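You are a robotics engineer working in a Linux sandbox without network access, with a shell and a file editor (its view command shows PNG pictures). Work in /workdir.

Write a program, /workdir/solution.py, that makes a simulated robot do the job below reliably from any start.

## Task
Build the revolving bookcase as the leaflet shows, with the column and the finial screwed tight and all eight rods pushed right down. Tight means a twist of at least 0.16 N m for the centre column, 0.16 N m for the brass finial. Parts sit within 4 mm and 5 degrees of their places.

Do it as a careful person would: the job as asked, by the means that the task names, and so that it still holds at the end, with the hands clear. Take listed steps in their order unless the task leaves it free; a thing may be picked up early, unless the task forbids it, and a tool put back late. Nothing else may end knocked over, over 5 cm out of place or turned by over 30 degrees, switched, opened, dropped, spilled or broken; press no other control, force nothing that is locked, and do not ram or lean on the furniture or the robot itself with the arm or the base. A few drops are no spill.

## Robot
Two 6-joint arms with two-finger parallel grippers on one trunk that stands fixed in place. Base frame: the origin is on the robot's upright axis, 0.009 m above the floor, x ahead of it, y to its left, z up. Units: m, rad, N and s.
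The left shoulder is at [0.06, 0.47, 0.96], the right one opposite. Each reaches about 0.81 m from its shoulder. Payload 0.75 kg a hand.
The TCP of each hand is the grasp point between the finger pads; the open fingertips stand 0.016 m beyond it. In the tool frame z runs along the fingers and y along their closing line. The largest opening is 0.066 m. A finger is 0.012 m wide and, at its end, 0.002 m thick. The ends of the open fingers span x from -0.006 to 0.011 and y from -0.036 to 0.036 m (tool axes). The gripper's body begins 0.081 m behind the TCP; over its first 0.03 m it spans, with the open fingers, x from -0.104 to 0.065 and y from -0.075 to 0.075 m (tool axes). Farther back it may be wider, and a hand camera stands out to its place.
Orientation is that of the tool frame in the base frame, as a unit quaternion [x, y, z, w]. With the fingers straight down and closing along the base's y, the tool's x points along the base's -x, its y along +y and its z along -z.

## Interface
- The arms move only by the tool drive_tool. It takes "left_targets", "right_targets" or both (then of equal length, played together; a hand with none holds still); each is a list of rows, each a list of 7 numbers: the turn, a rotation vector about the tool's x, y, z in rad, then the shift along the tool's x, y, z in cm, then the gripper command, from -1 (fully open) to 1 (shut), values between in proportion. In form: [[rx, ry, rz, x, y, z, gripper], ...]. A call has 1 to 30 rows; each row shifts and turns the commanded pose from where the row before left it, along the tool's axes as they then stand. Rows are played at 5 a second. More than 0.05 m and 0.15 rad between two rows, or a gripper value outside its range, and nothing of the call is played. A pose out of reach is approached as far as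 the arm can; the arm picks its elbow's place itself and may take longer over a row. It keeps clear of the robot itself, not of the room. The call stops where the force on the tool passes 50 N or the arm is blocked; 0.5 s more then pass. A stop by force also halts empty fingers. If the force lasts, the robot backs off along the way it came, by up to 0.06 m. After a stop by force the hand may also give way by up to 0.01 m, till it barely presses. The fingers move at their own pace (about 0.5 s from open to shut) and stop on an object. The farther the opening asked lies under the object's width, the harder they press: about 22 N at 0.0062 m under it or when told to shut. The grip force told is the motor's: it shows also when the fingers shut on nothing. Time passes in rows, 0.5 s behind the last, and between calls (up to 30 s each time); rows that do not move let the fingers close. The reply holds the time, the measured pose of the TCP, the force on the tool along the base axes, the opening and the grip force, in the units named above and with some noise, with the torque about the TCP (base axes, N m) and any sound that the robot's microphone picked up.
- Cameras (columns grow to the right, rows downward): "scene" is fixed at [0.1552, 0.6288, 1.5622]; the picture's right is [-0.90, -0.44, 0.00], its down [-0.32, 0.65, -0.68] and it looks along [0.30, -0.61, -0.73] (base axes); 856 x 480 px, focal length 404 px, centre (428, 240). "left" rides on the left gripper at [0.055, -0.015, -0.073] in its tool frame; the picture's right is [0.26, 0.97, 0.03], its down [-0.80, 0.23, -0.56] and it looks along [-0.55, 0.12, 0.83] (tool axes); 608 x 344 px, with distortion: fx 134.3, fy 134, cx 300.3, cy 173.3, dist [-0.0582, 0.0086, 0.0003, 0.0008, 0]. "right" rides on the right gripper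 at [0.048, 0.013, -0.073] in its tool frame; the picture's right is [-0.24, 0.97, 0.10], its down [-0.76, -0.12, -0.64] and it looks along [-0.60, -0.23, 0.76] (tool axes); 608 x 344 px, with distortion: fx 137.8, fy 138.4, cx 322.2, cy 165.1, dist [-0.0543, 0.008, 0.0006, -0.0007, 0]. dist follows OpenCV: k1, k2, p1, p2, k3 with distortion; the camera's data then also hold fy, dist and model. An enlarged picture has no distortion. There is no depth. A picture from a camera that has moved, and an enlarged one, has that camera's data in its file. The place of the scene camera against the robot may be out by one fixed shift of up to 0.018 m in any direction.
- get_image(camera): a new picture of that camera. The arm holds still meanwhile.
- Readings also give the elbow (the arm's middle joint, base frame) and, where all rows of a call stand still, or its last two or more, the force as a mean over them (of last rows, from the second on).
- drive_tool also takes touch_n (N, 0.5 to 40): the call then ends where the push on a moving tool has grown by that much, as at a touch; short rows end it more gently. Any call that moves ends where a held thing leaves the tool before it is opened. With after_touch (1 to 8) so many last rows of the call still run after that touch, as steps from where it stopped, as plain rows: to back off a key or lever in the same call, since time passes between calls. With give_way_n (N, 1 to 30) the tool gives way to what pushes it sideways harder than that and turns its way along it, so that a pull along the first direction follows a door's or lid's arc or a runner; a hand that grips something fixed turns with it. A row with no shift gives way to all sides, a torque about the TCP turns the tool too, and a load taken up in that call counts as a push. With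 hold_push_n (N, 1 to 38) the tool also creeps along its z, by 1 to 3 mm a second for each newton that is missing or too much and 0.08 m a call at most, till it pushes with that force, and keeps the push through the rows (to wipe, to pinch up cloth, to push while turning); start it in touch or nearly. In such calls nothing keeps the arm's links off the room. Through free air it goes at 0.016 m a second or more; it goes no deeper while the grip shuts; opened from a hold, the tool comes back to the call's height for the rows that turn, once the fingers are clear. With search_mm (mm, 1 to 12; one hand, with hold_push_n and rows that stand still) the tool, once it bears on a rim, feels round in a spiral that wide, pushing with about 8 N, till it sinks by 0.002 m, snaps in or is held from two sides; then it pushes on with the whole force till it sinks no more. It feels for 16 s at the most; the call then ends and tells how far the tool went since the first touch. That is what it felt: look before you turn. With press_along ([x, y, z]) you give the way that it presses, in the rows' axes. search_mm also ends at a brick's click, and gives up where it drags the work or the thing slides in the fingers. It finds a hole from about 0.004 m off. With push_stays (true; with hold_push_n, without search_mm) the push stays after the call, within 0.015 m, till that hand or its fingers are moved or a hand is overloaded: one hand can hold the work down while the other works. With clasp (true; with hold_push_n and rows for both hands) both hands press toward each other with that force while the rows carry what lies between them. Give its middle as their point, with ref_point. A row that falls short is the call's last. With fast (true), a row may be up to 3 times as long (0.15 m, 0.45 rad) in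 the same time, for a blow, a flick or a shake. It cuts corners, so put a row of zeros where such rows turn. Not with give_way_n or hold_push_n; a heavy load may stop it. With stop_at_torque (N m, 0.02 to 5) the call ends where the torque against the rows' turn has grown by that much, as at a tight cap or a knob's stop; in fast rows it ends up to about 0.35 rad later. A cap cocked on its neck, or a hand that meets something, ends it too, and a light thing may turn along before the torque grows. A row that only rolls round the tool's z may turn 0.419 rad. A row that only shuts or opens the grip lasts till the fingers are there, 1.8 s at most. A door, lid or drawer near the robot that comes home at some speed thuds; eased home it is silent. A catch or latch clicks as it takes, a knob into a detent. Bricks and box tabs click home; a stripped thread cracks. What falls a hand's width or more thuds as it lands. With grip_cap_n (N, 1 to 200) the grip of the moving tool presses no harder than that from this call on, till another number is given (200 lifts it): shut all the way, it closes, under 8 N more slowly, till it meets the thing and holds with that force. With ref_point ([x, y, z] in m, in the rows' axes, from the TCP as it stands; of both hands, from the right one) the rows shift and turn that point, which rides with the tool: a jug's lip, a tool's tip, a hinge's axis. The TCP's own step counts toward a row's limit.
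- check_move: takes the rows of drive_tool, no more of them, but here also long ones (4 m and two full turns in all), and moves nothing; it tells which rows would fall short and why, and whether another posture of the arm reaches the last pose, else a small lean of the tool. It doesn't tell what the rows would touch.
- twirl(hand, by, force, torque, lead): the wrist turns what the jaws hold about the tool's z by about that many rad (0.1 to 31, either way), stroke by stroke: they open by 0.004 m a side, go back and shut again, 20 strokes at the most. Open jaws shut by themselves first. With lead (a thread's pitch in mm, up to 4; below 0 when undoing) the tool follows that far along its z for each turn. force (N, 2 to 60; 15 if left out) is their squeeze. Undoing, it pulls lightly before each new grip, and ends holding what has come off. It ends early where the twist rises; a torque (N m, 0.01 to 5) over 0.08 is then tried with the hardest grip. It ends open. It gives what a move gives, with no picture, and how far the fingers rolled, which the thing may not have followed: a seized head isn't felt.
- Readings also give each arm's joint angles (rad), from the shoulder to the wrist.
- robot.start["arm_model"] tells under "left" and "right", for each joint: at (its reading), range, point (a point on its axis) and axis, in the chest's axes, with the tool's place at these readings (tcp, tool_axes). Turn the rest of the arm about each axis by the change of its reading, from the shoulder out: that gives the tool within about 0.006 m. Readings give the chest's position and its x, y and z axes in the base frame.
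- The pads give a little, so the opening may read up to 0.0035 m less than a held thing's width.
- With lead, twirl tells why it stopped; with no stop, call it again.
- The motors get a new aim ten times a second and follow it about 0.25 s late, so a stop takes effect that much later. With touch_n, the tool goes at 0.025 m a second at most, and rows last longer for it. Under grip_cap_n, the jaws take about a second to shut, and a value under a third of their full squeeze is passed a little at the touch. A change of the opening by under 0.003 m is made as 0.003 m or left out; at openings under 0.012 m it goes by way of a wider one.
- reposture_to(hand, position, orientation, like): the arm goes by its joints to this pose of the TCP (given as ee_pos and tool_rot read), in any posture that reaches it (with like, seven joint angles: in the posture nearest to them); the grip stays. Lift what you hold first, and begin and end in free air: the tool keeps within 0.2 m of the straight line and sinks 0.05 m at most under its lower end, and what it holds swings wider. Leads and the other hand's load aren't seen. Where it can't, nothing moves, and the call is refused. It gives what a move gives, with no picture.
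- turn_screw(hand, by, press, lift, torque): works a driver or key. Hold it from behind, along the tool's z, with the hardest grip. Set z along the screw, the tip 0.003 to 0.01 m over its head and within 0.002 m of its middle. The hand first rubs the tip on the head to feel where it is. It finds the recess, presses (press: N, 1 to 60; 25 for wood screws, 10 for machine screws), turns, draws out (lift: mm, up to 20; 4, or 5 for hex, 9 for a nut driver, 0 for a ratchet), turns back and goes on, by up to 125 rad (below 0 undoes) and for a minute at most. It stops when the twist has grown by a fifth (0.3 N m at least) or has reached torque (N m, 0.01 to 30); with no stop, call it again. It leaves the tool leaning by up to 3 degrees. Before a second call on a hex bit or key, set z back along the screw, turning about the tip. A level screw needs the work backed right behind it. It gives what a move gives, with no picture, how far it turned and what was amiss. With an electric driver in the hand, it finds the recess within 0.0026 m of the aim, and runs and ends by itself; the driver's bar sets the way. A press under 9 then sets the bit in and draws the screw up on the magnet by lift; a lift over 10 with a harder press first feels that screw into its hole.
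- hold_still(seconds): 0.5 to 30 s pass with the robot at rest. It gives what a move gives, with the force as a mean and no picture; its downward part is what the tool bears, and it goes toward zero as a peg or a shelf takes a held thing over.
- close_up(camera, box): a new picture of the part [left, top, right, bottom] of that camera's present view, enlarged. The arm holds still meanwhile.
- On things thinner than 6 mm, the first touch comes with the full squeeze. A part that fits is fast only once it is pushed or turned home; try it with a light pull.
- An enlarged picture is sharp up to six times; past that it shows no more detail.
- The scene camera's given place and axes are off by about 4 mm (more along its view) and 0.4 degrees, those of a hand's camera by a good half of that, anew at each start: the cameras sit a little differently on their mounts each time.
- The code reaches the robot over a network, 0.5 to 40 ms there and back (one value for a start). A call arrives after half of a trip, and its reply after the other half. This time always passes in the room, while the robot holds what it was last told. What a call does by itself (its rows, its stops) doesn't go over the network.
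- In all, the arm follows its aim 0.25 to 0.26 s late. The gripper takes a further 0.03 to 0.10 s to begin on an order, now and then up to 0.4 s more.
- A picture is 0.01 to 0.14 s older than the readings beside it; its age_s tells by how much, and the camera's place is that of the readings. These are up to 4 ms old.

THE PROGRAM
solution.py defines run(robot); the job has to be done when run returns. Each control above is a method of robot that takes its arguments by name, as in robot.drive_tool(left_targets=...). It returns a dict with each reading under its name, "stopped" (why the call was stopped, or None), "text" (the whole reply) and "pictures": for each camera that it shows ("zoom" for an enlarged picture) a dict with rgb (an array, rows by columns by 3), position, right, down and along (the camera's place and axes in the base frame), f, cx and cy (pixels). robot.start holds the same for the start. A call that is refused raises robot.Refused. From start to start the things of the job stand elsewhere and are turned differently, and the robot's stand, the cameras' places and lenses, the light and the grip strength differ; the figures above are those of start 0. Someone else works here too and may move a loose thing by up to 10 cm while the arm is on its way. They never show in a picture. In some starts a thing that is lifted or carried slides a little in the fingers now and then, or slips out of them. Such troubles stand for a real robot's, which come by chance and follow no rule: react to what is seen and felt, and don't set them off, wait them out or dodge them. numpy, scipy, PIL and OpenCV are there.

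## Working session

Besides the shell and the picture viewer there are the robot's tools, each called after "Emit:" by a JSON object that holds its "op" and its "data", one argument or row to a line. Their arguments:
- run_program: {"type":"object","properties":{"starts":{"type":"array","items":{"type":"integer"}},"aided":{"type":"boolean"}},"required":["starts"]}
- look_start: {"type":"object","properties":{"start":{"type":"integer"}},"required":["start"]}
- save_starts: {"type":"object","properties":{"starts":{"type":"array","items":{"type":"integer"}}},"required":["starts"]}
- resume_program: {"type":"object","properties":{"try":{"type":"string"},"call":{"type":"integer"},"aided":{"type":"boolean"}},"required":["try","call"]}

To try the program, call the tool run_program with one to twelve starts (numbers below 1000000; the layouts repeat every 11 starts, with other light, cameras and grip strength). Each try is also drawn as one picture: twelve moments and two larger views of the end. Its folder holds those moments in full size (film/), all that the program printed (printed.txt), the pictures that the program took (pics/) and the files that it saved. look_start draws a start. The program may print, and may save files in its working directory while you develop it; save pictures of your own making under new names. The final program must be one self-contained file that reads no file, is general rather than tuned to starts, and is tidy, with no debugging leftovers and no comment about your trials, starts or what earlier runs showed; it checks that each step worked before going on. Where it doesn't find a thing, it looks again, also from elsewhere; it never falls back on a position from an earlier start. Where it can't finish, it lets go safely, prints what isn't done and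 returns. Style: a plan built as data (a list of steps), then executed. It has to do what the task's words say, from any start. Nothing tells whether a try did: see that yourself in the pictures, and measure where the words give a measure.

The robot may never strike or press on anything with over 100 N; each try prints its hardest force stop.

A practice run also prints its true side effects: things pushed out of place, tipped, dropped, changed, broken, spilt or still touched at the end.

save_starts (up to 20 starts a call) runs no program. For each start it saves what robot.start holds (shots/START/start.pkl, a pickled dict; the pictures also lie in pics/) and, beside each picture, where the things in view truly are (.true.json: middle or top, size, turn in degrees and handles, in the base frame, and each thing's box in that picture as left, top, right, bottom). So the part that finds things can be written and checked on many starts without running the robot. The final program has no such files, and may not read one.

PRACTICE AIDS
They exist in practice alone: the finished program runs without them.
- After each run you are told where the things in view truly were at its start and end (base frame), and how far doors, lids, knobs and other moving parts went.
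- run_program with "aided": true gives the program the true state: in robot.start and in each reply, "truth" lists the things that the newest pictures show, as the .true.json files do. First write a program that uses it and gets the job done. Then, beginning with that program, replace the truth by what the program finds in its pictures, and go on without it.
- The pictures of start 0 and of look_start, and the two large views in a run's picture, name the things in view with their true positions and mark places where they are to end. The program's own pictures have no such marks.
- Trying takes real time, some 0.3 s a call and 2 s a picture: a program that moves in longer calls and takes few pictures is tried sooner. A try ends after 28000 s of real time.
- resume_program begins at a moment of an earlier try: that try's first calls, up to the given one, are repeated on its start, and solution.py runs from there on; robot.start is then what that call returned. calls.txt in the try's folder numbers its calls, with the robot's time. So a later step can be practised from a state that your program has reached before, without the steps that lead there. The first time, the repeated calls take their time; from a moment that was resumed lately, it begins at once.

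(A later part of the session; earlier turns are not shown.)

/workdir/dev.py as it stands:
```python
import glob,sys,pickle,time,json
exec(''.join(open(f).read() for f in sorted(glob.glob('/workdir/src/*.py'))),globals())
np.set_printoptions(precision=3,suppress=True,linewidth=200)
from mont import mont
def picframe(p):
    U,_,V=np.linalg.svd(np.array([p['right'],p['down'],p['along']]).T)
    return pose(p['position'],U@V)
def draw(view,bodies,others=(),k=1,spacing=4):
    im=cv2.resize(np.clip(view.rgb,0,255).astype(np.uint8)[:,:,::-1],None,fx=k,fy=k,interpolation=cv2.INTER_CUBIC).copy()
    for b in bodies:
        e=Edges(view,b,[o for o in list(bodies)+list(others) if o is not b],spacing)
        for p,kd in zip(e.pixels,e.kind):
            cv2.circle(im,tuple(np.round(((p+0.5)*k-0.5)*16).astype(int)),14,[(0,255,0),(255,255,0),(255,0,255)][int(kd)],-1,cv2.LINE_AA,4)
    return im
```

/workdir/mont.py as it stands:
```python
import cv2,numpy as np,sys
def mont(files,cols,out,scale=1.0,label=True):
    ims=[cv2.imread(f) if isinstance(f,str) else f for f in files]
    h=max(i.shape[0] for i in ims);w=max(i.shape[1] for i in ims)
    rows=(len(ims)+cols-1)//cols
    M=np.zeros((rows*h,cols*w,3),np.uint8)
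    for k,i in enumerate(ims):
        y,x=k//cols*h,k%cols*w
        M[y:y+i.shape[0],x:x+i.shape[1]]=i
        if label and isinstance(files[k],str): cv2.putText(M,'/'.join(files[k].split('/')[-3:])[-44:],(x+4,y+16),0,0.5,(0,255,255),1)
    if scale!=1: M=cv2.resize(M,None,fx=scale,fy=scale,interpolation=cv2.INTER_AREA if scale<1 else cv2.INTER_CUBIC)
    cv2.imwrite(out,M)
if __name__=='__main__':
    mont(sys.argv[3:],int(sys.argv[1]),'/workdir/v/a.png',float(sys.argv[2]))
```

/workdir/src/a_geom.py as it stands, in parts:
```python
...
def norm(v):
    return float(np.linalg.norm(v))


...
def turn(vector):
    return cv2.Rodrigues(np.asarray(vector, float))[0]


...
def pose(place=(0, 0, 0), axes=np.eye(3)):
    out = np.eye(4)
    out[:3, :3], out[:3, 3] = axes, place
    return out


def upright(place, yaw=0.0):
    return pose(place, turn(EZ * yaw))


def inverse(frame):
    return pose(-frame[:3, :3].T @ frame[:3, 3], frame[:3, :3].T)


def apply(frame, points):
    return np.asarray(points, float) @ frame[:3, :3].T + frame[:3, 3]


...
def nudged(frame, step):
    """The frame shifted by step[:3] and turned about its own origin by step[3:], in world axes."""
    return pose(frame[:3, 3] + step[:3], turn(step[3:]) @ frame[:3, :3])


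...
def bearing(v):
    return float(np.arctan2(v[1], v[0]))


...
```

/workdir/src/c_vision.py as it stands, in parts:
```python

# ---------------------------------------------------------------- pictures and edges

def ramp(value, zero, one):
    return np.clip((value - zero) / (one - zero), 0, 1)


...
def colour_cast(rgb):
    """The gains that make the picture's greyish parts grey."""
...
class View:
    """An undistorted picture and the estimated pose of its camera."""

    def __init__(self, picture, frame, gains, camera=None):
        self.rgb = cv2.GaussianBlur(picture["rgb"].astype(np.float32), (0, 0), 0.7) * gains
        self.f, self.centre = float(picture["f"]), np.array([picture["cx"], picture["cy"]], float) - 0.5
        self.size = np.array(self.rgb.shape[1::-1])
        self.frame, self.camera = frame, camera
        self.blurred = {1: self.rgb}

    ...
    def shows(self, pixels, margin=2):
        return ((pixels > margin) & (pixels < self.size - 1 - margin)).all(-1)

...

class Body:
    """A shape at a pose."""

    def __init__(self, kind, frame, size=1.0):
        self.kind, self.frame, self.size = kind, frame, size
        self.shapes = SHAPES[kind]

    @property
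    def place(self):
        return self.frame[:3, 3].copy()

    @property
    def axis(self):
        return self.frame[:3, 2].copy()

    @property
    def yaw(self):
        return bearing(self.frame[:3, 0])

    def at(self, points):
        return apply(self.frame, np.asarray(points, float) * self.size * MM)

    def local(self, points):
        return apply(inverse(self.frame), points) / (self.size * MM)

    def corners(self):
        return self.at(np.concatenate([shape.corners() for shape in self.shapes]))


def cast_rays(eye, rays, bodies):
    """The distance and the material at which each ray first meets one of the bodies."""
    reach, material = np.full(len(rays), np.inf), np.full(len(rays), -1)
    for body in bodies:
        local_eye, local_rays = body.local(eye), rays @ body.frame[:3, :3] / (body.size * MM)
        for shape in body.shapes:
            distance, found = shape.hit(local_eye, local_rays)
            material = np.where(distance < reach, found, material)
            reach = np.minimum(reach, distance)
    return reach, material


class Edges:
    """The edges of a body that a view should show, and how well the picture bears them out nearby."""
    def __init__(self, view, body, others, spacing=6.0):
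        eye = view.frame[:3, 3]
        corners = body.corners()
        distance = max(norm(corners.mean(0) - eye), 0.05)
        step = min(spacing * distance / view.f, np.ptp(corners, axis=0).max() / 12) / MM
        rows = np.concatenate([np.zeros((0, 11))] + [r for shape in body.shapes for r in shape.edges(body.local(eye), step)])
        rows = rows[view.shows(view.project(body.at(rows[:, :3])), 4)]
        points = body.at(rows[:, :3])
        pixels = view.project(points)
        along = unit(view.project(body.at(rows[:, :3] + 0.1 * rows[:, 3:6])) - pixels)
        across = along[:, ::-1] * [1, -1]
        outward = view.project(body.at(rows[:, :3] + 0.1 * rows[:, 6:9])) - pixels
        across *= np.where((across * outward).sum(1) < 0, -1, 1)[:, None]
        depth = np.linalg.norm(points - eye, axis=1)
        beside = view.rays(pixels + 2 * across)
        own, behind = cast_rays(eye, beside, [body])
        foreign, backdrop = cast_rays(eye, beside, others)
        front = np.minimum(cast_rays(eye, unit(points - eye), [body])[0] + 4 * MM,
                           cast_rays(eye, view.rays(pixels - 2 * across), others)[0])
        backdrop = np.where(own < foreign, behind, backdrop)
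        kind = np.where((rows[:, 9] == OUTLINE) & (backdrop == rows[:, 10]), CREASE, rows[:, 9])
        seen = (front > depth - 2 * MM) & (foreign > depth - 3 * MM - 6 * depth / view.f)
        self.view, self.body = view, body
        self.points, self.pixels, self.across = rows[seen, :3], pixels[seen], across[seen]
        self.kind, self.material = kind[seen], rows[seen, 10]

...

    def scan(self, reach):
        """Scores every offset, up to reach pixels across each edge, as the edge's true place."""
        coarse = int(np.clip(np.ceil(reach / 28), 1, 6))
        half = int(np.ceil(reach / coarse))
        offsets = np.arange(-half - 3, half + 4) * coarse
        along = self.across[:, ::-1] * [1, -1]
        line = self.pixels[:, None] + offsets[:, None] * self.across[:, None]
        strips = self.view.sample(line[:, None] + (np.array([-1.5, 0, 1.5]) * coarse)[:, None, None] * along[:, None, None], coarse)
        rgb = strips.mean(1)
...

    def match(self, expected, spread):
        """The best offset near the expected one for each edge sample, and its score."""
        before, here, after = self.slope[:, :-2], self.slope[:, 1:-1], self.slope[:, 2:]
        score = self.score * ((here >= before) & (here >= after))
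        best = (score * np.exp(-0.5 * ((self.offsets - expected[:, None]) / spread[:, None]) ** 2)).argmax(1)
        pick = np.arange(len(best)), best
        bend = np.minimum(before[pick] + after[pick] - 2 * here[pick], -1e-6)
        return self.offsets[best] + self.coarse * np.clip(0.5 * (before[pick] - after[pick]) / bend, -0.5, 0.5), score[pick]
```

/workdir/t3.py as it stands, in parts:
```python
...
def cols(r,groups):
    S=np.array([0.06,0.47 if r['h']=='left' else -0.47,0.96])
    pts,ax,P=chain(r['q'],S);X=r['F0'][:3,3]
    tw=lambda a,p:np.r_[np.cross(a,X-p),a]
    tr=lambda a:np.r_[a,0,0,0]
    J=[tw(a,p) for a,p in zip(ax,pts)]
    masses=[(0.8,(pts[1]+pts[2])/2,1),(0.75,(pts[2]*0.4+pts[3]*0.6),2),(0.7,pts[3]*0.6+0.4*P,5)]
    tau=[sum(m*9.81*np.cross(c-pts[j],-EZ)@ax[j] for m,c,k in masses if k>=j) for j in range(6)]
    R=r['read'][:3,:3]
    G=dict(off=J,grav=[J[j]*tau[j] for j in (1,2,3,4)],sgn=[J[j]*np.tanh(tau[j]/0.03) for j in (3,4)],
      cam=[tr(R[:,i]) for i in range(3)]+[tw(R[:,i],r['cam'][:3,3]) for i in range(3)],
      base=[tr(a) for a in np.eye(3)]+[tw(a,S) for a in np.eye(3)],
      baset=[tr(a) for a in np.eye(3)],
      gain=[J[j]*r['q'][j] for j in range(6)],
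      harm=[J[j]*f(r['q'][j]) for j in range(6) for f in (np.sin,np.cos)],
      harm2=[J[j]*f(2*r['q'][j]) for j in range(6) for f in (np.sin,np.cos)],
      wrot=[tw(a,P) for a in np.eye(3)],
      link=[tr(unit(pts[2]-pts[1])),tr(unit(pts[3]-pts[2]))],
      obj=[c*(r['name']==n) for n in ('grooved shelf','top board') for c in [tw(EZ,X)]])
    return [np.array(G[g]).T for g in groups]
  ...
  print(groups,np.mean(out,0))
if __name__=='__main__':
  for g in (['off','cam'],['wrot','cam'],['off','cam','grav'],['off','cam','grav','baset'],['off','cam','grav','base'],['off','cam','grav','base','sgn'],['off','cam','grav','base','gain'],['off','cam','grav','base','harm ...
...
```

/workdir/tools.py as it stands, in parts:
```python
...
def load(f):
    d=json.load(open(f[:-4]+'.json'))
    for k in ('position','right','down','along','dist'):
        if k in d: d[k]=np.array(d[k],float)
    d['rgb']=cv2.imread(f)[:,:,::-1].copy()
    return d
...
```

View /workdir/v/a.png

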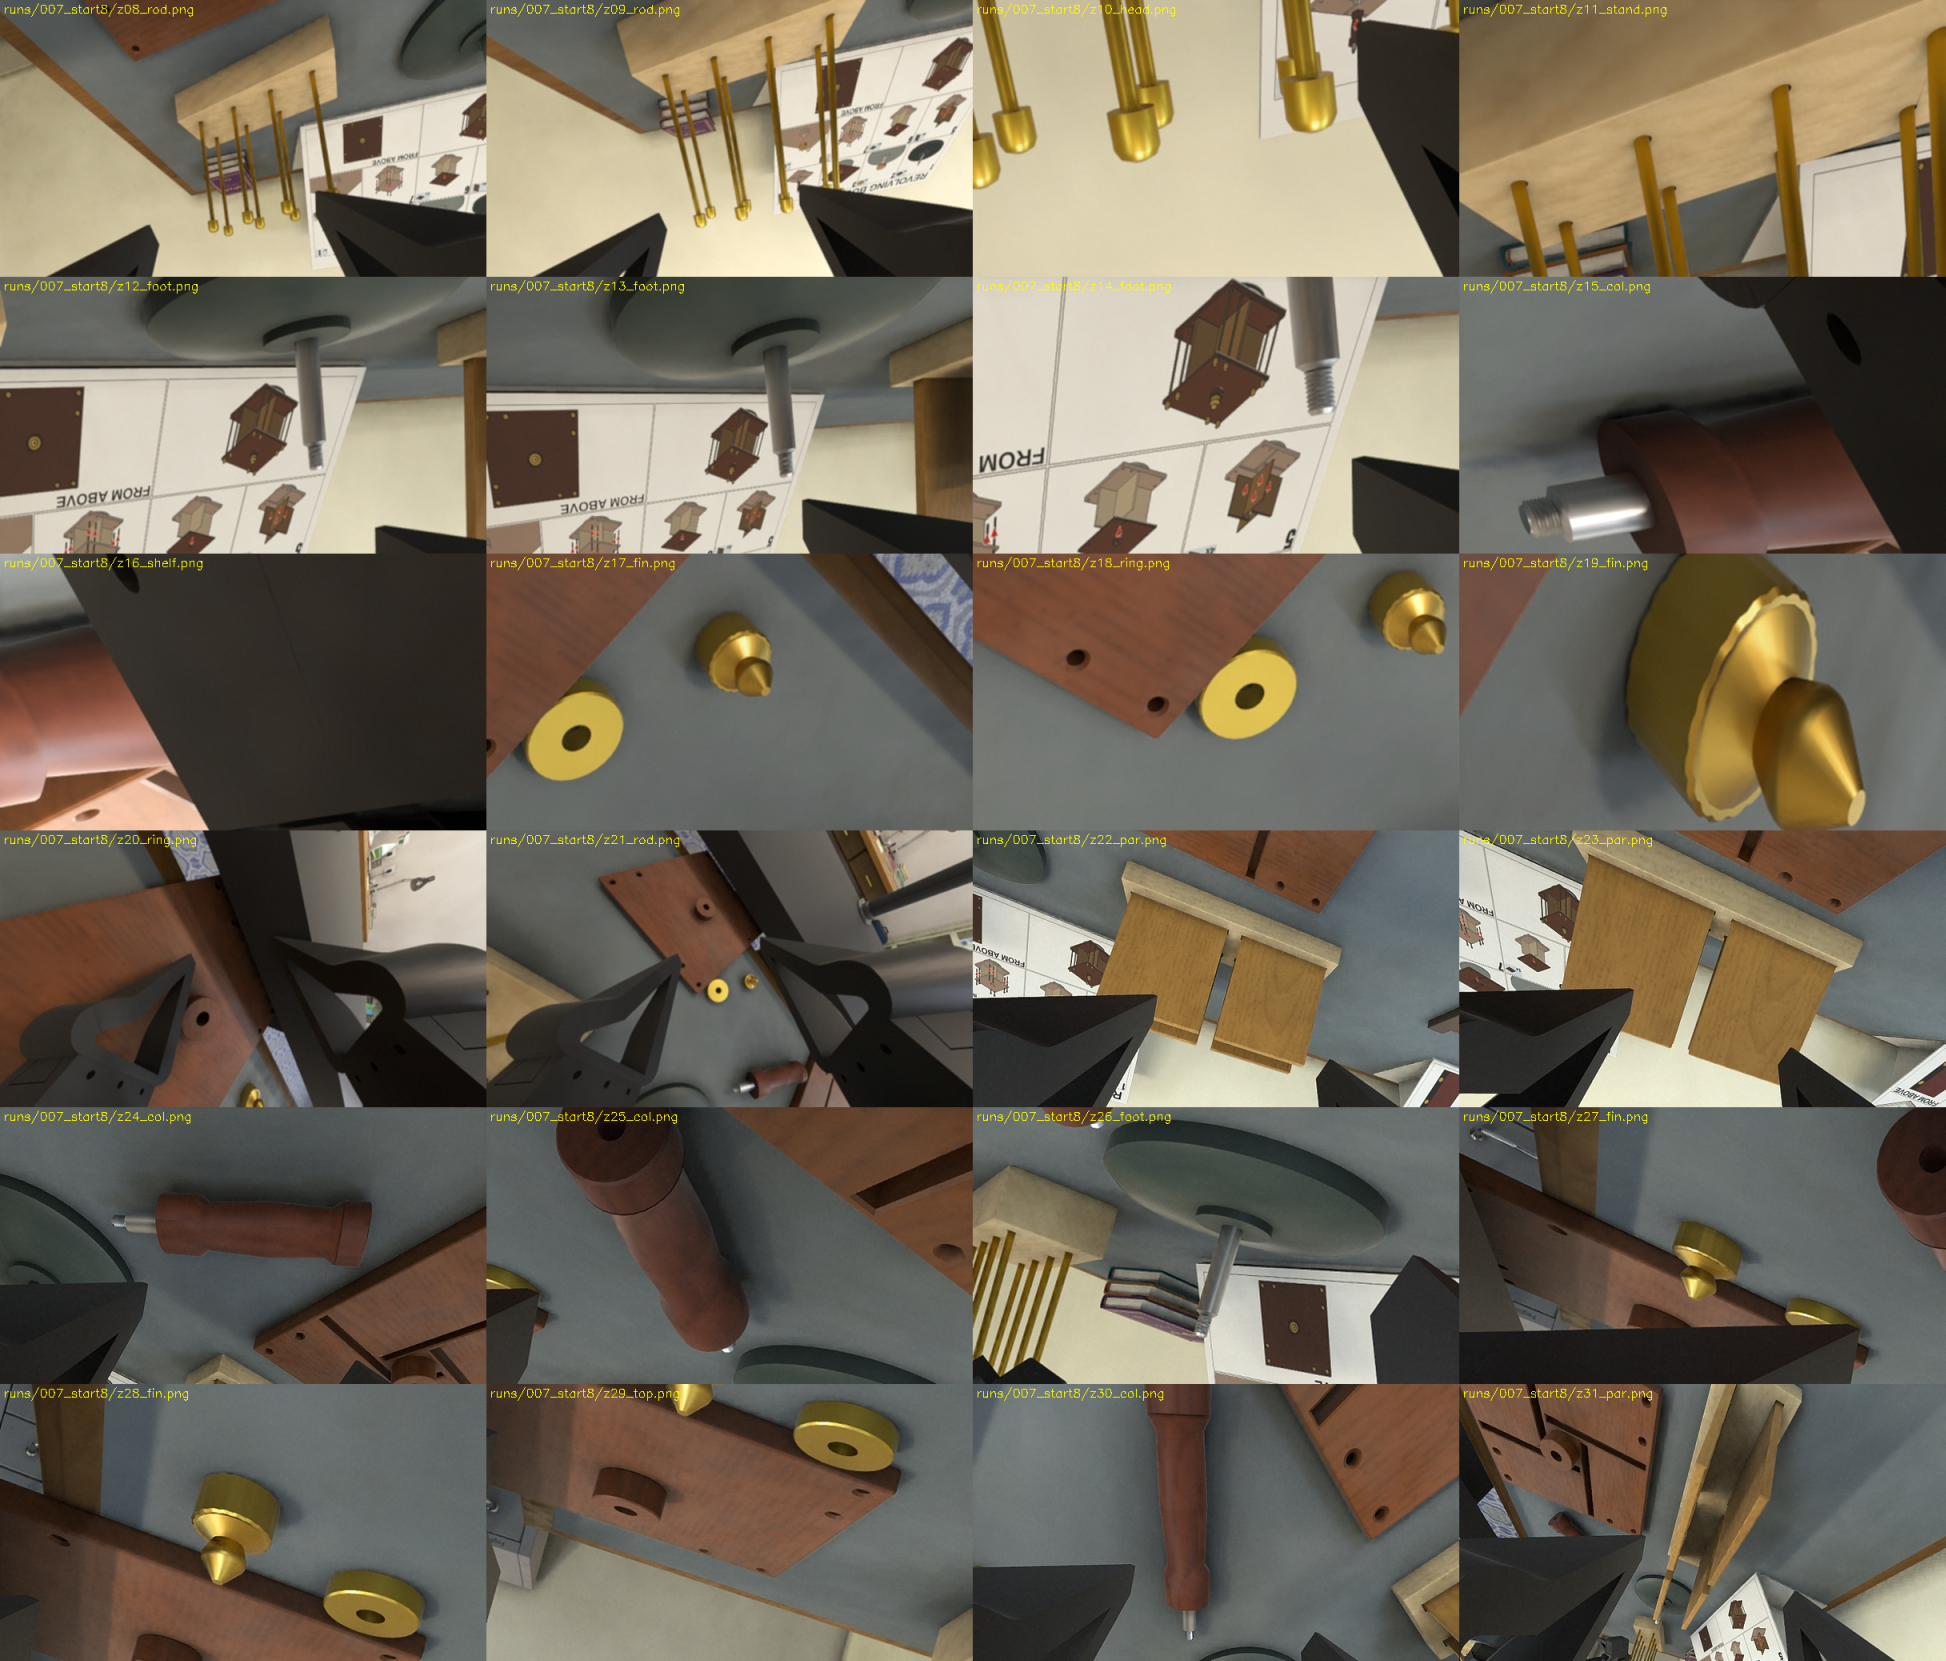

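```bash
cd /workdir; python3 - <<'E'
s=open('src/c_vision.py').read()
a=s.index('class Body:');b=s.index('def cast_rays')
s=s[:a]+s[b:]
s=s.replace('''    def __init__(self, picture, frame, gains, camera=None):
        self.rgb = cv2.GaussianBlur(picture["rgb"].astype(np.float32), (0, 0), 0.7) * gains''','''    def __init__(self, picture, camera):
        self.rgb = cv2.GaussianBlur(picture["rgb"].astype(np.float32), (0, 0), 0.7) * camera.gains''')
s=s.replace("self.frame, self.camera = frame, camera","self.frame, self.camera = camera.frame, camera")
s=s.replace("        self.view, self.body = view, body\n        self.points, self.pixels, self.across = rows[seen, :3], pixels[seen], across[seen]","        self.view = view\n        self.points, self.pixels, self.across = points[seen], pixels[seen], across[seen]")
s=s.replace('''    def scan(self, reach):''','''    def jacobian(self, origin):
        """Pixels that each edge moves outward per shift, turn about the origin and growth of the body."""
        local = apply(inverse(self.view.frame), self.points)
        slope = np.c_[self.across, -(self.across * local[:, :2]).sum(1) / local[:, 2]] * self.view.f / local[:, 2:]
        slope, lever = slope @ self.view.frame[:3, :3].T, self.points - origin
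        return np.c_[slope, np.cross(lever, slope), (lever * slope).sum(1)]

    def scan(self, reach):''')
s+='''

class Fit:
    """Fits a body to a view, within the given covariance of its shift, turn and growth against the camera."""

    def __init__(self, view, body, others, covariance):
        self.view, self.body, self.others = view, body, others
        values, vectors = np.linalg.eigh(covariance)
        self.root = vectors * np.sqrt(np.maximum(values, 1e-14))
        self.guess = np.zeros(7)
        self.information, self.gradient = np.zeros((7, 7)), np.zeros(7)
        self.support, self.count = 0.0, 0
        spread = self.search()
        if spread:
            for width in np.geomspace(max(spread, 2.5), 1.5, 4):
                self.refine(width)
        self.found = self.placed()
        self.surprise = norm(self.guess)

    def placed(self):
        step = self.root @ self.guess
        return Body(self.body.kind, nudged(self.body.frame, step[:6]), self.body.size * (1 + step[6]))

    def search(self):
        """Narrows down the pose by sampling; returns the pixels of doubt that are left, or 0 if nothing shows."""
        edges = Edges(self.view, self.body, self.others, 9.0)
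        if len(edges) < 6:
            return 0
        moves = edges.jacobian(self.body.place) @ self.root
        doubt = np.percentile(np.linalg.norm(moves, axis=1), 90)
        edges.scan(np.clip(3.5 * doubt, 6, 160))
        random = np.random.default_rng(0)
        mean, root = np.zeros(7), 1.3 * np.eye(7)
        for blur in np.geomspace(max(0.5 * doubt, 1.5), max(0.06 * doubt, 1.2), 6) / edges.coarse:
            score = cv2.GaussianBlur(cv2.dilate(edges.score, np.ones((1, int(blur) * 2 + 1))), (int(blur) * 4 + 3, 1), 0.7 * blur)
            trials = mean + random.standard_normal((500, 7)) @ root.T
            index = np.rint((moves @ trials.T - edges.offsets[0]) / edges.coarse).astype(int)
            total = np.take_along_axis(score, index.clip(0, score.shape[1] - 1), 1).mean(0) - 0.004 * (trials ** 2).sum(1)
            best = trials[np.argsort(-total)[:40]]
            mean, root = best[:20].mean(0), np.linalg.cholesky(1.3 * np.cov(best.T) + 1e-6 * np.eye(7))
        self.guess = best[0]
        return max(0.12 * doubt, 2.0)

    def refine(self, width):
        body = self.placed()
        edges = Edges(self.view, body, self.others)
        self.count = len(edges)
        if not self.count:
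            self.support = 0.0
            return
        edges.scan(2.5 * width)
        offsets, score = edges.match(width)
        jacobian = edges.jacobian(body.place)
        moves, step = jacobian @ self.root, np.zeros(7)
        trust = np.where((edges.kind == CREASE) | (edges.material == STEEL), 0.3, 1.0)
        for _ in range(4):
            weight = trust * score / (1 + ((offsets - moves @ step) / (0.6 * width)) ** 2) ** 2
            step = np.linalg.solve(moves.T @ (moves * weight[:, None]) + np.eye(7), moves.T @ (weight * offsets) - self.guess)
        self.guess = self.guess + step
        rest = offsets - moves @ step
        self.information, self.gradient = jacobian.T @ (jacobian * weight[:, None]), jacobian.T @ (weight * rest)
        slack = 1.0 + 0.25 * MM * self.view.f / norm(edges.points.mean(0) - self.view.frame[:3, 3])
        self.support = np.average((np.abs(rest) < slack) * ramp(score, 0.1, 0.35), weights=trust)
'''
s=s.replace('''    def match(self, expected, spread):
        """The best offset near the expected one for each edge sample, and its score."""''','''    def match(self, width):
        """The best offset within about width pixels for each edge sample, and its score."""''')
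s=s.replace("((self.offsets - expected[:, None]) / spread[:, None])","(self.offsets / width)")
open('src/c_vision.py','w').write(s)
E
cat > src/b_tree.py <<'E'


# ---------------------------------------------------------------- poses and the doubt about them

def twists(frame, point):
    """How a point shifts and turns, in world axes, per shift and turn of the frame along its own axes."""
    axes = frame[:3, :3]
    return np.block([[axes, np.cross(axes.T, point - frame[:3, 3]).T], [np.zeros((3, 3)), axes]])


def spread(shift, angle):
    """Standard deviations of a pose, from mm and degrees."""
    return np.r_[np.broadcast_to(shift, 3) * MM, np.broadcast_to(angle, 3) * DEG]


class Node:
    """A frame that rides on a parent."""

    def __init__(self, offset, parent=None):
        self.offset, self.parent, self.slot = offset, parent, None

    @property
    def frame(self):
        return self.offset if self.parent is None else self.parent.frame @ self.offset

    @property
    def place(self):
        return self.frame[:3, 3].copy()

    @property
    def axis(self):
        return self.frame[:3, 2].copy()

    @property
    def yaw(self):
        return bearing(self.frame[:3, 0])

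    def motions(self, point):
        return twists(self.frame, point)

    def correct(self, step):
        self.offset = self.offset @ pose(step[:3], turn(step[3:]))


class Body(Node):
    """A shape at a pose."""

    def __init__(self, kind, frame, size=1.0, parent=None):
        super().__init__(frame, parent)
        self.kind, self.size, self.shapes = kind, size, SHAPES[kind]

    def at(self, points):
        return apply(self.frame, np.asarray(points, float) * self.size * MM)

    def local(self, points):
        return apply(inverse(self.frame), points) / (self.size * MM)

    def corners(self):
        return self.at(np.concatenate([shape.corners() for shape in self.shapes]))

    def seat(self, frame):
        """The world pose of a frame that is given in the body's own mm."""
        return self.frame @ pose(frame[:3, 3] * self.size * MM, frame[:3, :3])


class Belief:
    """One Kalman filter over the kit's size, the arms' and cameras' calibration and the poses of all parts."""

    def __init__(self):
        self.size, self.nodes = 1.0, []
        self.covariance = np.array([[0.04 ** 2]])

    def add(self, node, deviations):
        count = len(self.covariance)
        node.slot = slice(count, count + len(deviations))
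        self.covariance = np.pad(self.covariance, (0, len(deviations)))
        self.nodes.append(node)
        self.reset(node, deviations)
        return node

    def reset(self, node, deviations):
        self.covariance[node.slot, :] = self.covariance[:, node.slot] = 0
        self.covariance[node.slot, node.slot] = np.diag(np.square(deviations))

    def jacobian(self, node, point):
        out = np.zeros((6, len(self.covariance)))
        while node is not None:
            if node.slot is not None:
                out[:, node.slot] = node.motions(point)
            node = node.parent
        return out

    def loosen(self, node, deviations, about=None):
        """Adds doubt along and about the axes of the given frame."""
        about = node.frame if about is None else about
        root = np.linalg.solve(node.motions(node.place), twists(about, node.place)) * deviations
        self.covariance[node.slot, node.slot] += root @ root.T

    def put(self, node, parent, frame, deviations, about=None):
        """Starts afresh on a node's pose."""
        node.parent, node.offset = parent, inverse(parent.frame) @ frame
        if node.slot is None:
            self.add(node, np.zeros(6))
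        self.reset(node, np.zeros(6))
        self.loosen(node, deviations, about)

    def attach(self, node, parent):
        """Lets a node ride on another parent, keeping all that is known of its pose."""
        frame, point = node.frame, node.place
        change = np.eye(len(self.covariance))
        change[node.slot] = np.linalg.solve(node.motions(point), self.jacobian(node, point) - self.jacobian(parent, point))
        self.covariance = change @ self.covariance @ change.T
        node.parent, node.offset = parent, inverse(parent.frame) @ frame

    def relation(self, node, other, point):
        """Jacobian and covariance of a node's shift at a point, its turn and its growth, against another node."""
        rows = np.vstack([self.jacobian(node, point) - self.jacobian(other, point), np.eye(1, len(self.covariance))])
        return rows, rows @ self.covariance @ rows.T

    def doubt(self, node, other, point):
        return np.sqrt(np.abs(np.diag(self.relation(node, other, point)[1])[:6]))

    def sighting(self, body, camera):
        """As relation, with the error that any one picture of the body has."""
        rows, covariance = self.relation(body, camera, body.place)
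        corners = body.corners()
        middle, length = corners.mean(0), np.ptp(corners, axis=0).max()
        error = 0.15 * MM + 0.2 * MM * norm(middle - camera.place)
        root = np.eye(7)
        root[:6, :6] = twists(pose(middle), body.place)
        root[:3, 6] = body.place - middle
        root = root * np.r_[[error] * 3, [2 * error / length] * 3, 2.5 * error / length]
        return rows, covariance + root @ root.T

    def absorb(self, fit):
        """Takes a fit into account."""
        body, camera = fit.body, fit.view.camera
        seen, done = inverse(fit.view.frame) @ fit.found.frame, 0
        for _ in range(3):
            rows, covariance = self.sighting(body, camera)
            error = np.r_[gap(camera.frame @ seen, body.frame), fit.found.size / body.size - 1]
            gain = self.covariance @ rows.T @ np.linalg.inv(np.eye(7) + fit.information @ covariance)
            step = gain @ (fit.gradient + fit.information @ (error + (rows * done).sum(1)))
            self.correct(step - done)
            done = step
        self.covariance -= gain @ fit.information @ rows @ self.covariance
        self.covariance = (self.covariance + self.covariance.T) / 2
        fit.view.frame = camera.frame

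    def correct(self, step):
        self.size *= 1 + step[0]
        for node in self.nodes:
            node.correct(step[node.slot])
            if isinstance(node, Body):
                node.size = self.size
E
cat > src/d_kin.py <<'E'


# ---------------------------------------------------------------- arm kinematics

UPPER_ARM, FOREARM, HAND_LENGTH, ELBOW_BEND = 0.30585, 0.3, 0.1998, 0.196
POINTING_DOWN = np.diag([-1.0, 1.0, -1.0])
TOOL_AT_ZERO = turn(-EY * np.pi / 2) @ POINTING_DOWN
JOINT_RANGE = np.array([[-2.4, -1.2, 0.42, -2.6, 0.3, -2.9], [2.4, 1.17, 2.6, 2.6, 2.14, 2.9]])


def rotations(axis, angles):
    """Rotation matrices about the x, y or z axis (0, 1, 2) for an array of angles."""
    out = np.zeros(np.shape(angles) + (3, 3))
    i, j = (axis + 1) % 3, (axis + 2) % 3
    out[..., axis, axis] = 1
    out[..., i, i] = out[..., j, j] = np.cos(angles)
    out[..., j, i] = np.sin(angles)
    out[..., i, j] = -np.sin(angles)
    return out


def attitude(towards, lean=0.0, roll=0.0):
    """Tool axes with the fingers pointing down, leaned towards a bearing and then rolled."""
    return rotations(2, towards) @ rotations(1, -np.asarray(lean)) @ POINTING_DOWN @ rotations(2, roll)


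class Linkage(Node):
    """An arm's geometry. Its corrections are six joint offsets and a shift and turn of its base."""

    def __init__(self, shoulder):
        super().__init__(np.eye(4))
        self.base, self.zero, self.joints = pose(shoulder), np.zeros(6), np.zeros(6)

    def chain(self, joints):
        """Elbows, joint axes and tool poses for an array of joint readings."""
        q = np.moveaxis(joints + self.zero, -1, 0)
        waist = self.base[:3, :3] @ rotations(2, q[0])
        fore = waist @ rotations(1, q[1] + q[2] - np.pi / 2)
        hand = fore @ rotations(0, q[3]) @ rotations(1, q[4])
        elbow = self.base[:3, 3] + UPPER_ARM * (waist @ rotations(1, q[1] + ELBOW_BEND))[..., 2]
        tool = np.zeros(q.shape[1:] + (4, 4))
        tool[..., :3, :3] = hand @ rotations(0, q[5]) @ TOOL_AT_ZERO
        tool[..., :3, 3] = elbow + FOREARM * fore[..., 0] + HAND_LENGTH * hand[..., 0]
        tool[..., 3, 3] = 1
        return elbow, np.stack([waist[..., 2], waist[..., 1], waist[..., 1], fore[..., 0], hand[..., 1], hand[..., 0]], -2), tool

    def forward(self, joints):
        return self.chain(joints)[2]

    def solve(self, tool):
        """Joint readings for an array of tool poses; not a number where out of reach."""
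        tool = inverse(self.base) @ tool
        x, y, z = np.moveaxis(tool[..., :3, 3] - HAND_LENGTH * tool[..., :3, 2], -1, 0)
        square = x * x + y * y + z * z
        with np.errstate(invalid="ignore"):
            lift = np.arccos((UPPER_ARM ** 2 + square - FOREARM ** 2) / (2 * UPPER_ARM * np.sqrt(square)))
            elbow = np.pi + ELBOW_BEND - np.arccos((UPPER_ARM ** 2 + FOREARM ** 2 - square) / (2 * UPPER_ARM * FOREARM))
        waist, shoulder = np.arctan2(y, x), np.arctan2(np.hypot(x, y), z) - lift - ELBOW_BEND
        fore = rotations(2, waist) @ rotations(1, shoulder + elbow - np.pi / 2)
        m = np.swapaxes(fore, -1, -2) @ tool[..., :3, :3] @ TOOL_AT_ZERO.T
        return np.stack([waist, shoulder, elbow, np.arctan2(m[..., 1, 0], -m[..., 2, 0]),
                         np.arccos(np.clip(m[..., 0, 0], -1, 1)), np.arctan2(m[..., 0, 1], m[..., 0, 2])], -1) - self.zero

    def jacobian(self, joints, point):
        elbow, axes, tool = self.chain(joints)
        pivots = np.array([self.base[:3, 3]] * 2 + [elbow] + [apply(tool, -HAND_LENGTH * EZ)] * 3)
        return np.vstack([np.cross(axes, point - pivots).T, axes.T])

    def read(self, joints):
        self.joints, self.offset = joints, self.forward(joints)

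    def motions(self, point):
        return np.hstack([self.jacobian(self.joints, point), twists(self.base, point)])

    def correct(self, step):
        self.zero = self.zero + step[:6]
        self.base = self.base @ pose(step[6:9], turn(step[9:]))
        self.read(self.joints)
E
cat > t4.py <<'E'
from dev import *
class Rig:
  def __init__(s,start):
    s.B=B=Belief();s.arms={}
    st=pickle.load(open(f'/workdir/shots/{start}/start.pkl','rb'))
    for h,y in (('left',0.47),('right',-0.47)):
        m=st['arm_model'][h];U,_,V=np.linalg.svd(np.array(m['tool_axes']).T)
        T=pose(st[h+'_ee_pos'],U@V);mount=inverse(T)@picframe(st['pictures'][h])
        ideal=Linkage([0.06,y,0.96]);L=B.add(Linkage([0.06,y,0.96]),np.r_[0.015,0.012,0.012,0.04,0.03,0.04,spread(5,[0.3,0.3,0])])
        slack=B.add(Node(np.eye(4),L),spread(0.2,0.05))
        cam=B.add(Node(mount,slack),spread(2.5,0.3));cam.gains=colour_cast(st['pictures'][h]['rgb'])
        s.arms[h]=(ideal,L,slack,cam,mount)
    s.scene=B.add(Node(picframe(st['pictures']['scene'])),spread(10,0.4));s.scene.gains=colour_cast(st['pictures']['scene']['rgb'])
    s.table=B.add(Node(pose([0,0,0.738])),spread([0,0,8],0))
  def view(s,h,pic):
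    if h=='scene': return View(pic,s.scene)
    ideal,L,slack,cam,mount=s.arms[h]
    L.read(ideal.solve(picframe(pic)@inverse(mount)));slack.offset=np.eye(4);s.B.reset(slack,spread(0.2,0.05))
    return View(pic,cam)
  def obs(s,v,b,others=(),th=0.5):
    f=Fit(v,b,others,s.B.sighting(b,v.camera)[1])
    f.inn=gap(f.found.frame,b.frame)/([MM]*3+[DEG]*3)
    if f.support>th: s.B.absorb(f)
    return f
  def body(s,kind,F,sig=None):
    b=Body(kind,F,s.B.size);s.B.put(b,s.table,F,spread([5,5,0],[0,0,2]) if sig is None else sig,pose(F[:3,3]));return b
def calibrated(start,verbose=False,n=70):
    r=Rig(start);D=pickle.load(open(f'/workdir/runs/005_start{start}/sweep.pkl','rb'))
    r.bs={n:r.body(k,upright([*D['T'][n]['centre'][:2],0.738],D['T'][n]['yaw']*DEG)) for n,k in (('grooved shelf','shelf'),('top board','top'))}
    for nm,p in D['sc'].items():
        f=r.obs(r.view('scene',p),r.bs[nm])
        if verbose: print(nm,f.support,f.inn)
    inn=[];r.fits=[]
    for i in range(n):
      for o in (D['out'][i],D['out'][70+i]):
        f=r.obs(r.view(o['h'],o['pic']),r.bs[o['name']]);inn.append(np.r_[f.inn,f.surprise,f.support]);r.fits.append((o,f))
        if verbose and i<4: print(i,o['h'],'%.2f %.1f'%(f.support,f.surprise),f.inn,'size %.4f z %.4f'%(r.B.size,r.table.place[2]))
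    if verbose:
        print('late innov',np.sqrt(np.mean(np.array(inn[40:])**2,0)),'size',r.B.size*220,r.table.place[2],D['T']['grooved shelf'])
        for b in r.bs.values(): print(b.place*1000,b.yaw/DEG)
        for h,(ideal,L,slack,cam,mount) in r.arms.items(): print(h,L.zero*1000,gap(L.base,ideal.base)*1000,gap(cam.offset,mount)*1000)
    return r
if __name__=='__main__':
  for s in (8,0,9):
    t=time.time();calibrated(s,True);print(time.time()-t)
E
python3 t4.py
```

```text
grooved shelf 0.8036326561823702 [-5.626  5.198  4.098  0.392  0.015 -0.201]
top board 0.5166634228342535 [-0.272 -1.005 -0.459  0.148  0.008  0.1  ]
0 left 0.68 0.5 [ 3.089 -4.003  3.129 -0.759 -0.009  0.663] size 1.0021 z 0.7375
0 right 0.95 1.4 [  6.891 -18.611  -4.858  -2.55   -0.944   0.154] size 1.0003 z 0.7378
1 left 0.87 1.5 [-1.001  2.81   6.295  0.508 -0.026  0.066] size 0.9973 z 0.7401
1 right 0.90 1.4 [-0.094  4.188 -2.457  0.02  -0.577  0.299] size 0.9989 z 0.7390
2 left 0.79 1.1 [ 0.144  2.494 -0.29   0.138 -0.118 -0.083] size 0.9991 z 0.7384
2 right 0.89 1.5 [-1.    -1.123 -1.091 -0.295 -0.01  -0.027] size 0.9990 z 0.7390
3 left 0.63 0.4 [-0.276  0.298  0.058  0.066  0.041 -0.001] size 0.9984 z 0.7393
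3 right 0.83 1.0 [-3.351  1.61   0.509  0.085  0.073 -0.064] size 0.9984 z 0.7395
late innov [0.2   0.19  0.204 0.039 0.027 0.024 0.771 0.88 ] size 219.53773826118766 0.7393907412215083 {'name': 'grooved shelf', 'centre': [0.346, 0.267, 0.76], 'size': [0.22, 0.22, 0.04], 'yaw': -90.0, 'tilt': 0, 'foot_top_z': [0.74, 0.78]}
[344.091 266.824 739.391] -90.30819346020506
[ 326.145 -318.678  739.391] -85.92277146580292
left [-1.364  0.862  7.308  1.511 -8.944 11.565] [-0.668 -0.53   0.238  0.211 -2.615 -0.003] [ 1.624 -0.934  1.581  1.814  1.674  0.181]
right [-13.969   0.907   5.325  42.687  23.84   11.635] [ 4.177 -1.972 -1.238  3.323 -1.172 -0.001] [ 0.878 -1.347 -3.232 -1.453 -2.657  0.457]
4.34457540512085
grooved shelf 0.8664370282060407 [-0.708 -6.715 -2.6   -0.244 -0.351 -0.492]
top board 0.8394033835822543 [-3.131  0.996 -8.957 -0.318  0.08  -0.632]
0 left 0.93 1.7 [-9.035 -3.824  5.667 -1.918  0.603 -0.662] size 0.9683 z 0.7319
0 right 0.94 1.4 [-8.386 13.103  0.322  1.938  1.459  0.024] size 0.9693 z 0.7327
1 left 0.93 1.2 [ 2.482 -0.519  0.606 -0.36  -0.039  0.268] size 0.9688 z 0.7332
1 right 0.83 1.4 [-6.241 -0.073 -0.354  0.342  0.326 -0.183] size 0.9705 z 0.7329
2 left 0.96 1.5 [ 1.17  -3.086 -0.754 -0.024  0.091  0.008] size 0.9729 z 0.7316
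2 right 0.93 1.0 [-0.006  0.734 -0.105  0.115 -0.04  -0.12 ] size 0.9730 z 0.7311
3 left 0.89 0.4 [ 0.15  -0.144  0.232  0.02  -0.027  0.001] size 0.9724 z 0.7314
3 right 0.92 0.6 [-0.034 -0.432 -0.082  0.004  0.044 -0.069] size 0.9724 z 0.7314
late innov [0.24  0.202 0.138 0.048 0.038 0.026 0.854 0.886] size 213.67446848511983 0.7308198147836229 {'name': 'grooved shelf', 'centre': [0.351, 0.274, 0.75], 'size': [0.214, 0.214, 0.039], 'yaw': -85.0, 'tilt': 0, 'foot_top_z': [0.731, 0.77]}
[351.947 272.591 730.82 ] -85.14295599022692
[ 331.617 -351.848  730.82 ] -92.16230104471401
left [-15.347  12.057  -1.314  38.852  -2.453 -26.042] [  0.994  -2.473  -0.136   2.538 -10.025  -0.026] [-2.826  1.794  0.952  4.227 -0.742 -0.652]
right [ 11.503   5.791   2.666 -46.545  -7.76   -8.659] [-1.982  2.49  -0.678 -2.853 -5.638  0.004] [ 2.781 -3.505  1.23   1.597  0.203  0.237]
4.315106153488159
grooved shelf 0.8599499506148924 [  1.07   -9.092 -11.238  -0.12    0.037   0.345]
top board 0.5590498335947789 [-0.105 -0.026 -0.153  0.021 -0.04  -0.303]
0 left 0.91 1.8 [-14.059 -10.37  -10.184  -2.231   2.289   1.969] size 0.9819 z 0.7331
0 right 0.78 2.0 [-1.019 -9.983 -4.056 -0.236 -0.841  4.812] size 0.9826 z 0.7320
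1 left 0.96 1.3 [ 1.422  2.331  3.544  0.024 -0.203  0.007] size 0.9805 z 0.7331
1 right 0.92 1.9 [ 2.783  1.956  4.583  0.077 -0.703 -0.077] size 0.9801 z 0.7345
2 left 0.83 1.6 [ 1.4   -0.717  1.202 -0.259 -0.233  0.025] size 0.9809 z 0.7332
2 right 1.00 1.2 [-1.508  2.329 -1.001  0.214 -0.298  0.006] size 0.9827 z 0.7325
3 left 0.87 0.8 [-0.023 -0.506 -0.054  0.012 -0.011 -0.009] size 0.9824 z 0.7327
3 right 0.91 1.2 [-0.03  -0.668  0.062  0.052 -0.053 -0.036] size 0.9823 z 0.7327
late innov [0.212 0.257 0.245 0.054 0.034 0.029 0.89  0.911] size 216.05016531429837 0.7327096411210218 {'name': 'grooved shelf', 'centre': [0.405, 0.334, 0.751], 'size': [0.217, 0.217, 0.039], 'yaw': -94.0, 'tilt': 0, 'foot_top_z': [0.732, 0.771]}
[407.107 332.743 732.71 ] -93.82993710662377
[ 382.338 -316.567  732.71 ] 87.57228014000893
left [-15.937  10.919 -14.369  34.817 -28.585  34.378] [-6.052 -1.034  1.348  2.332 -0.696 -0.003] [0.113 0.607 0.724 1.698 4.386 0.445]
right [-4.852 -5.998  1.924  0.532 31.777 77.288] [ 5.807  1.548 -0.646  1.936  7.621 -0.005] [-2.55   0.684  0.395  1.293 -0.99   1.036]
4.077646493911743
```

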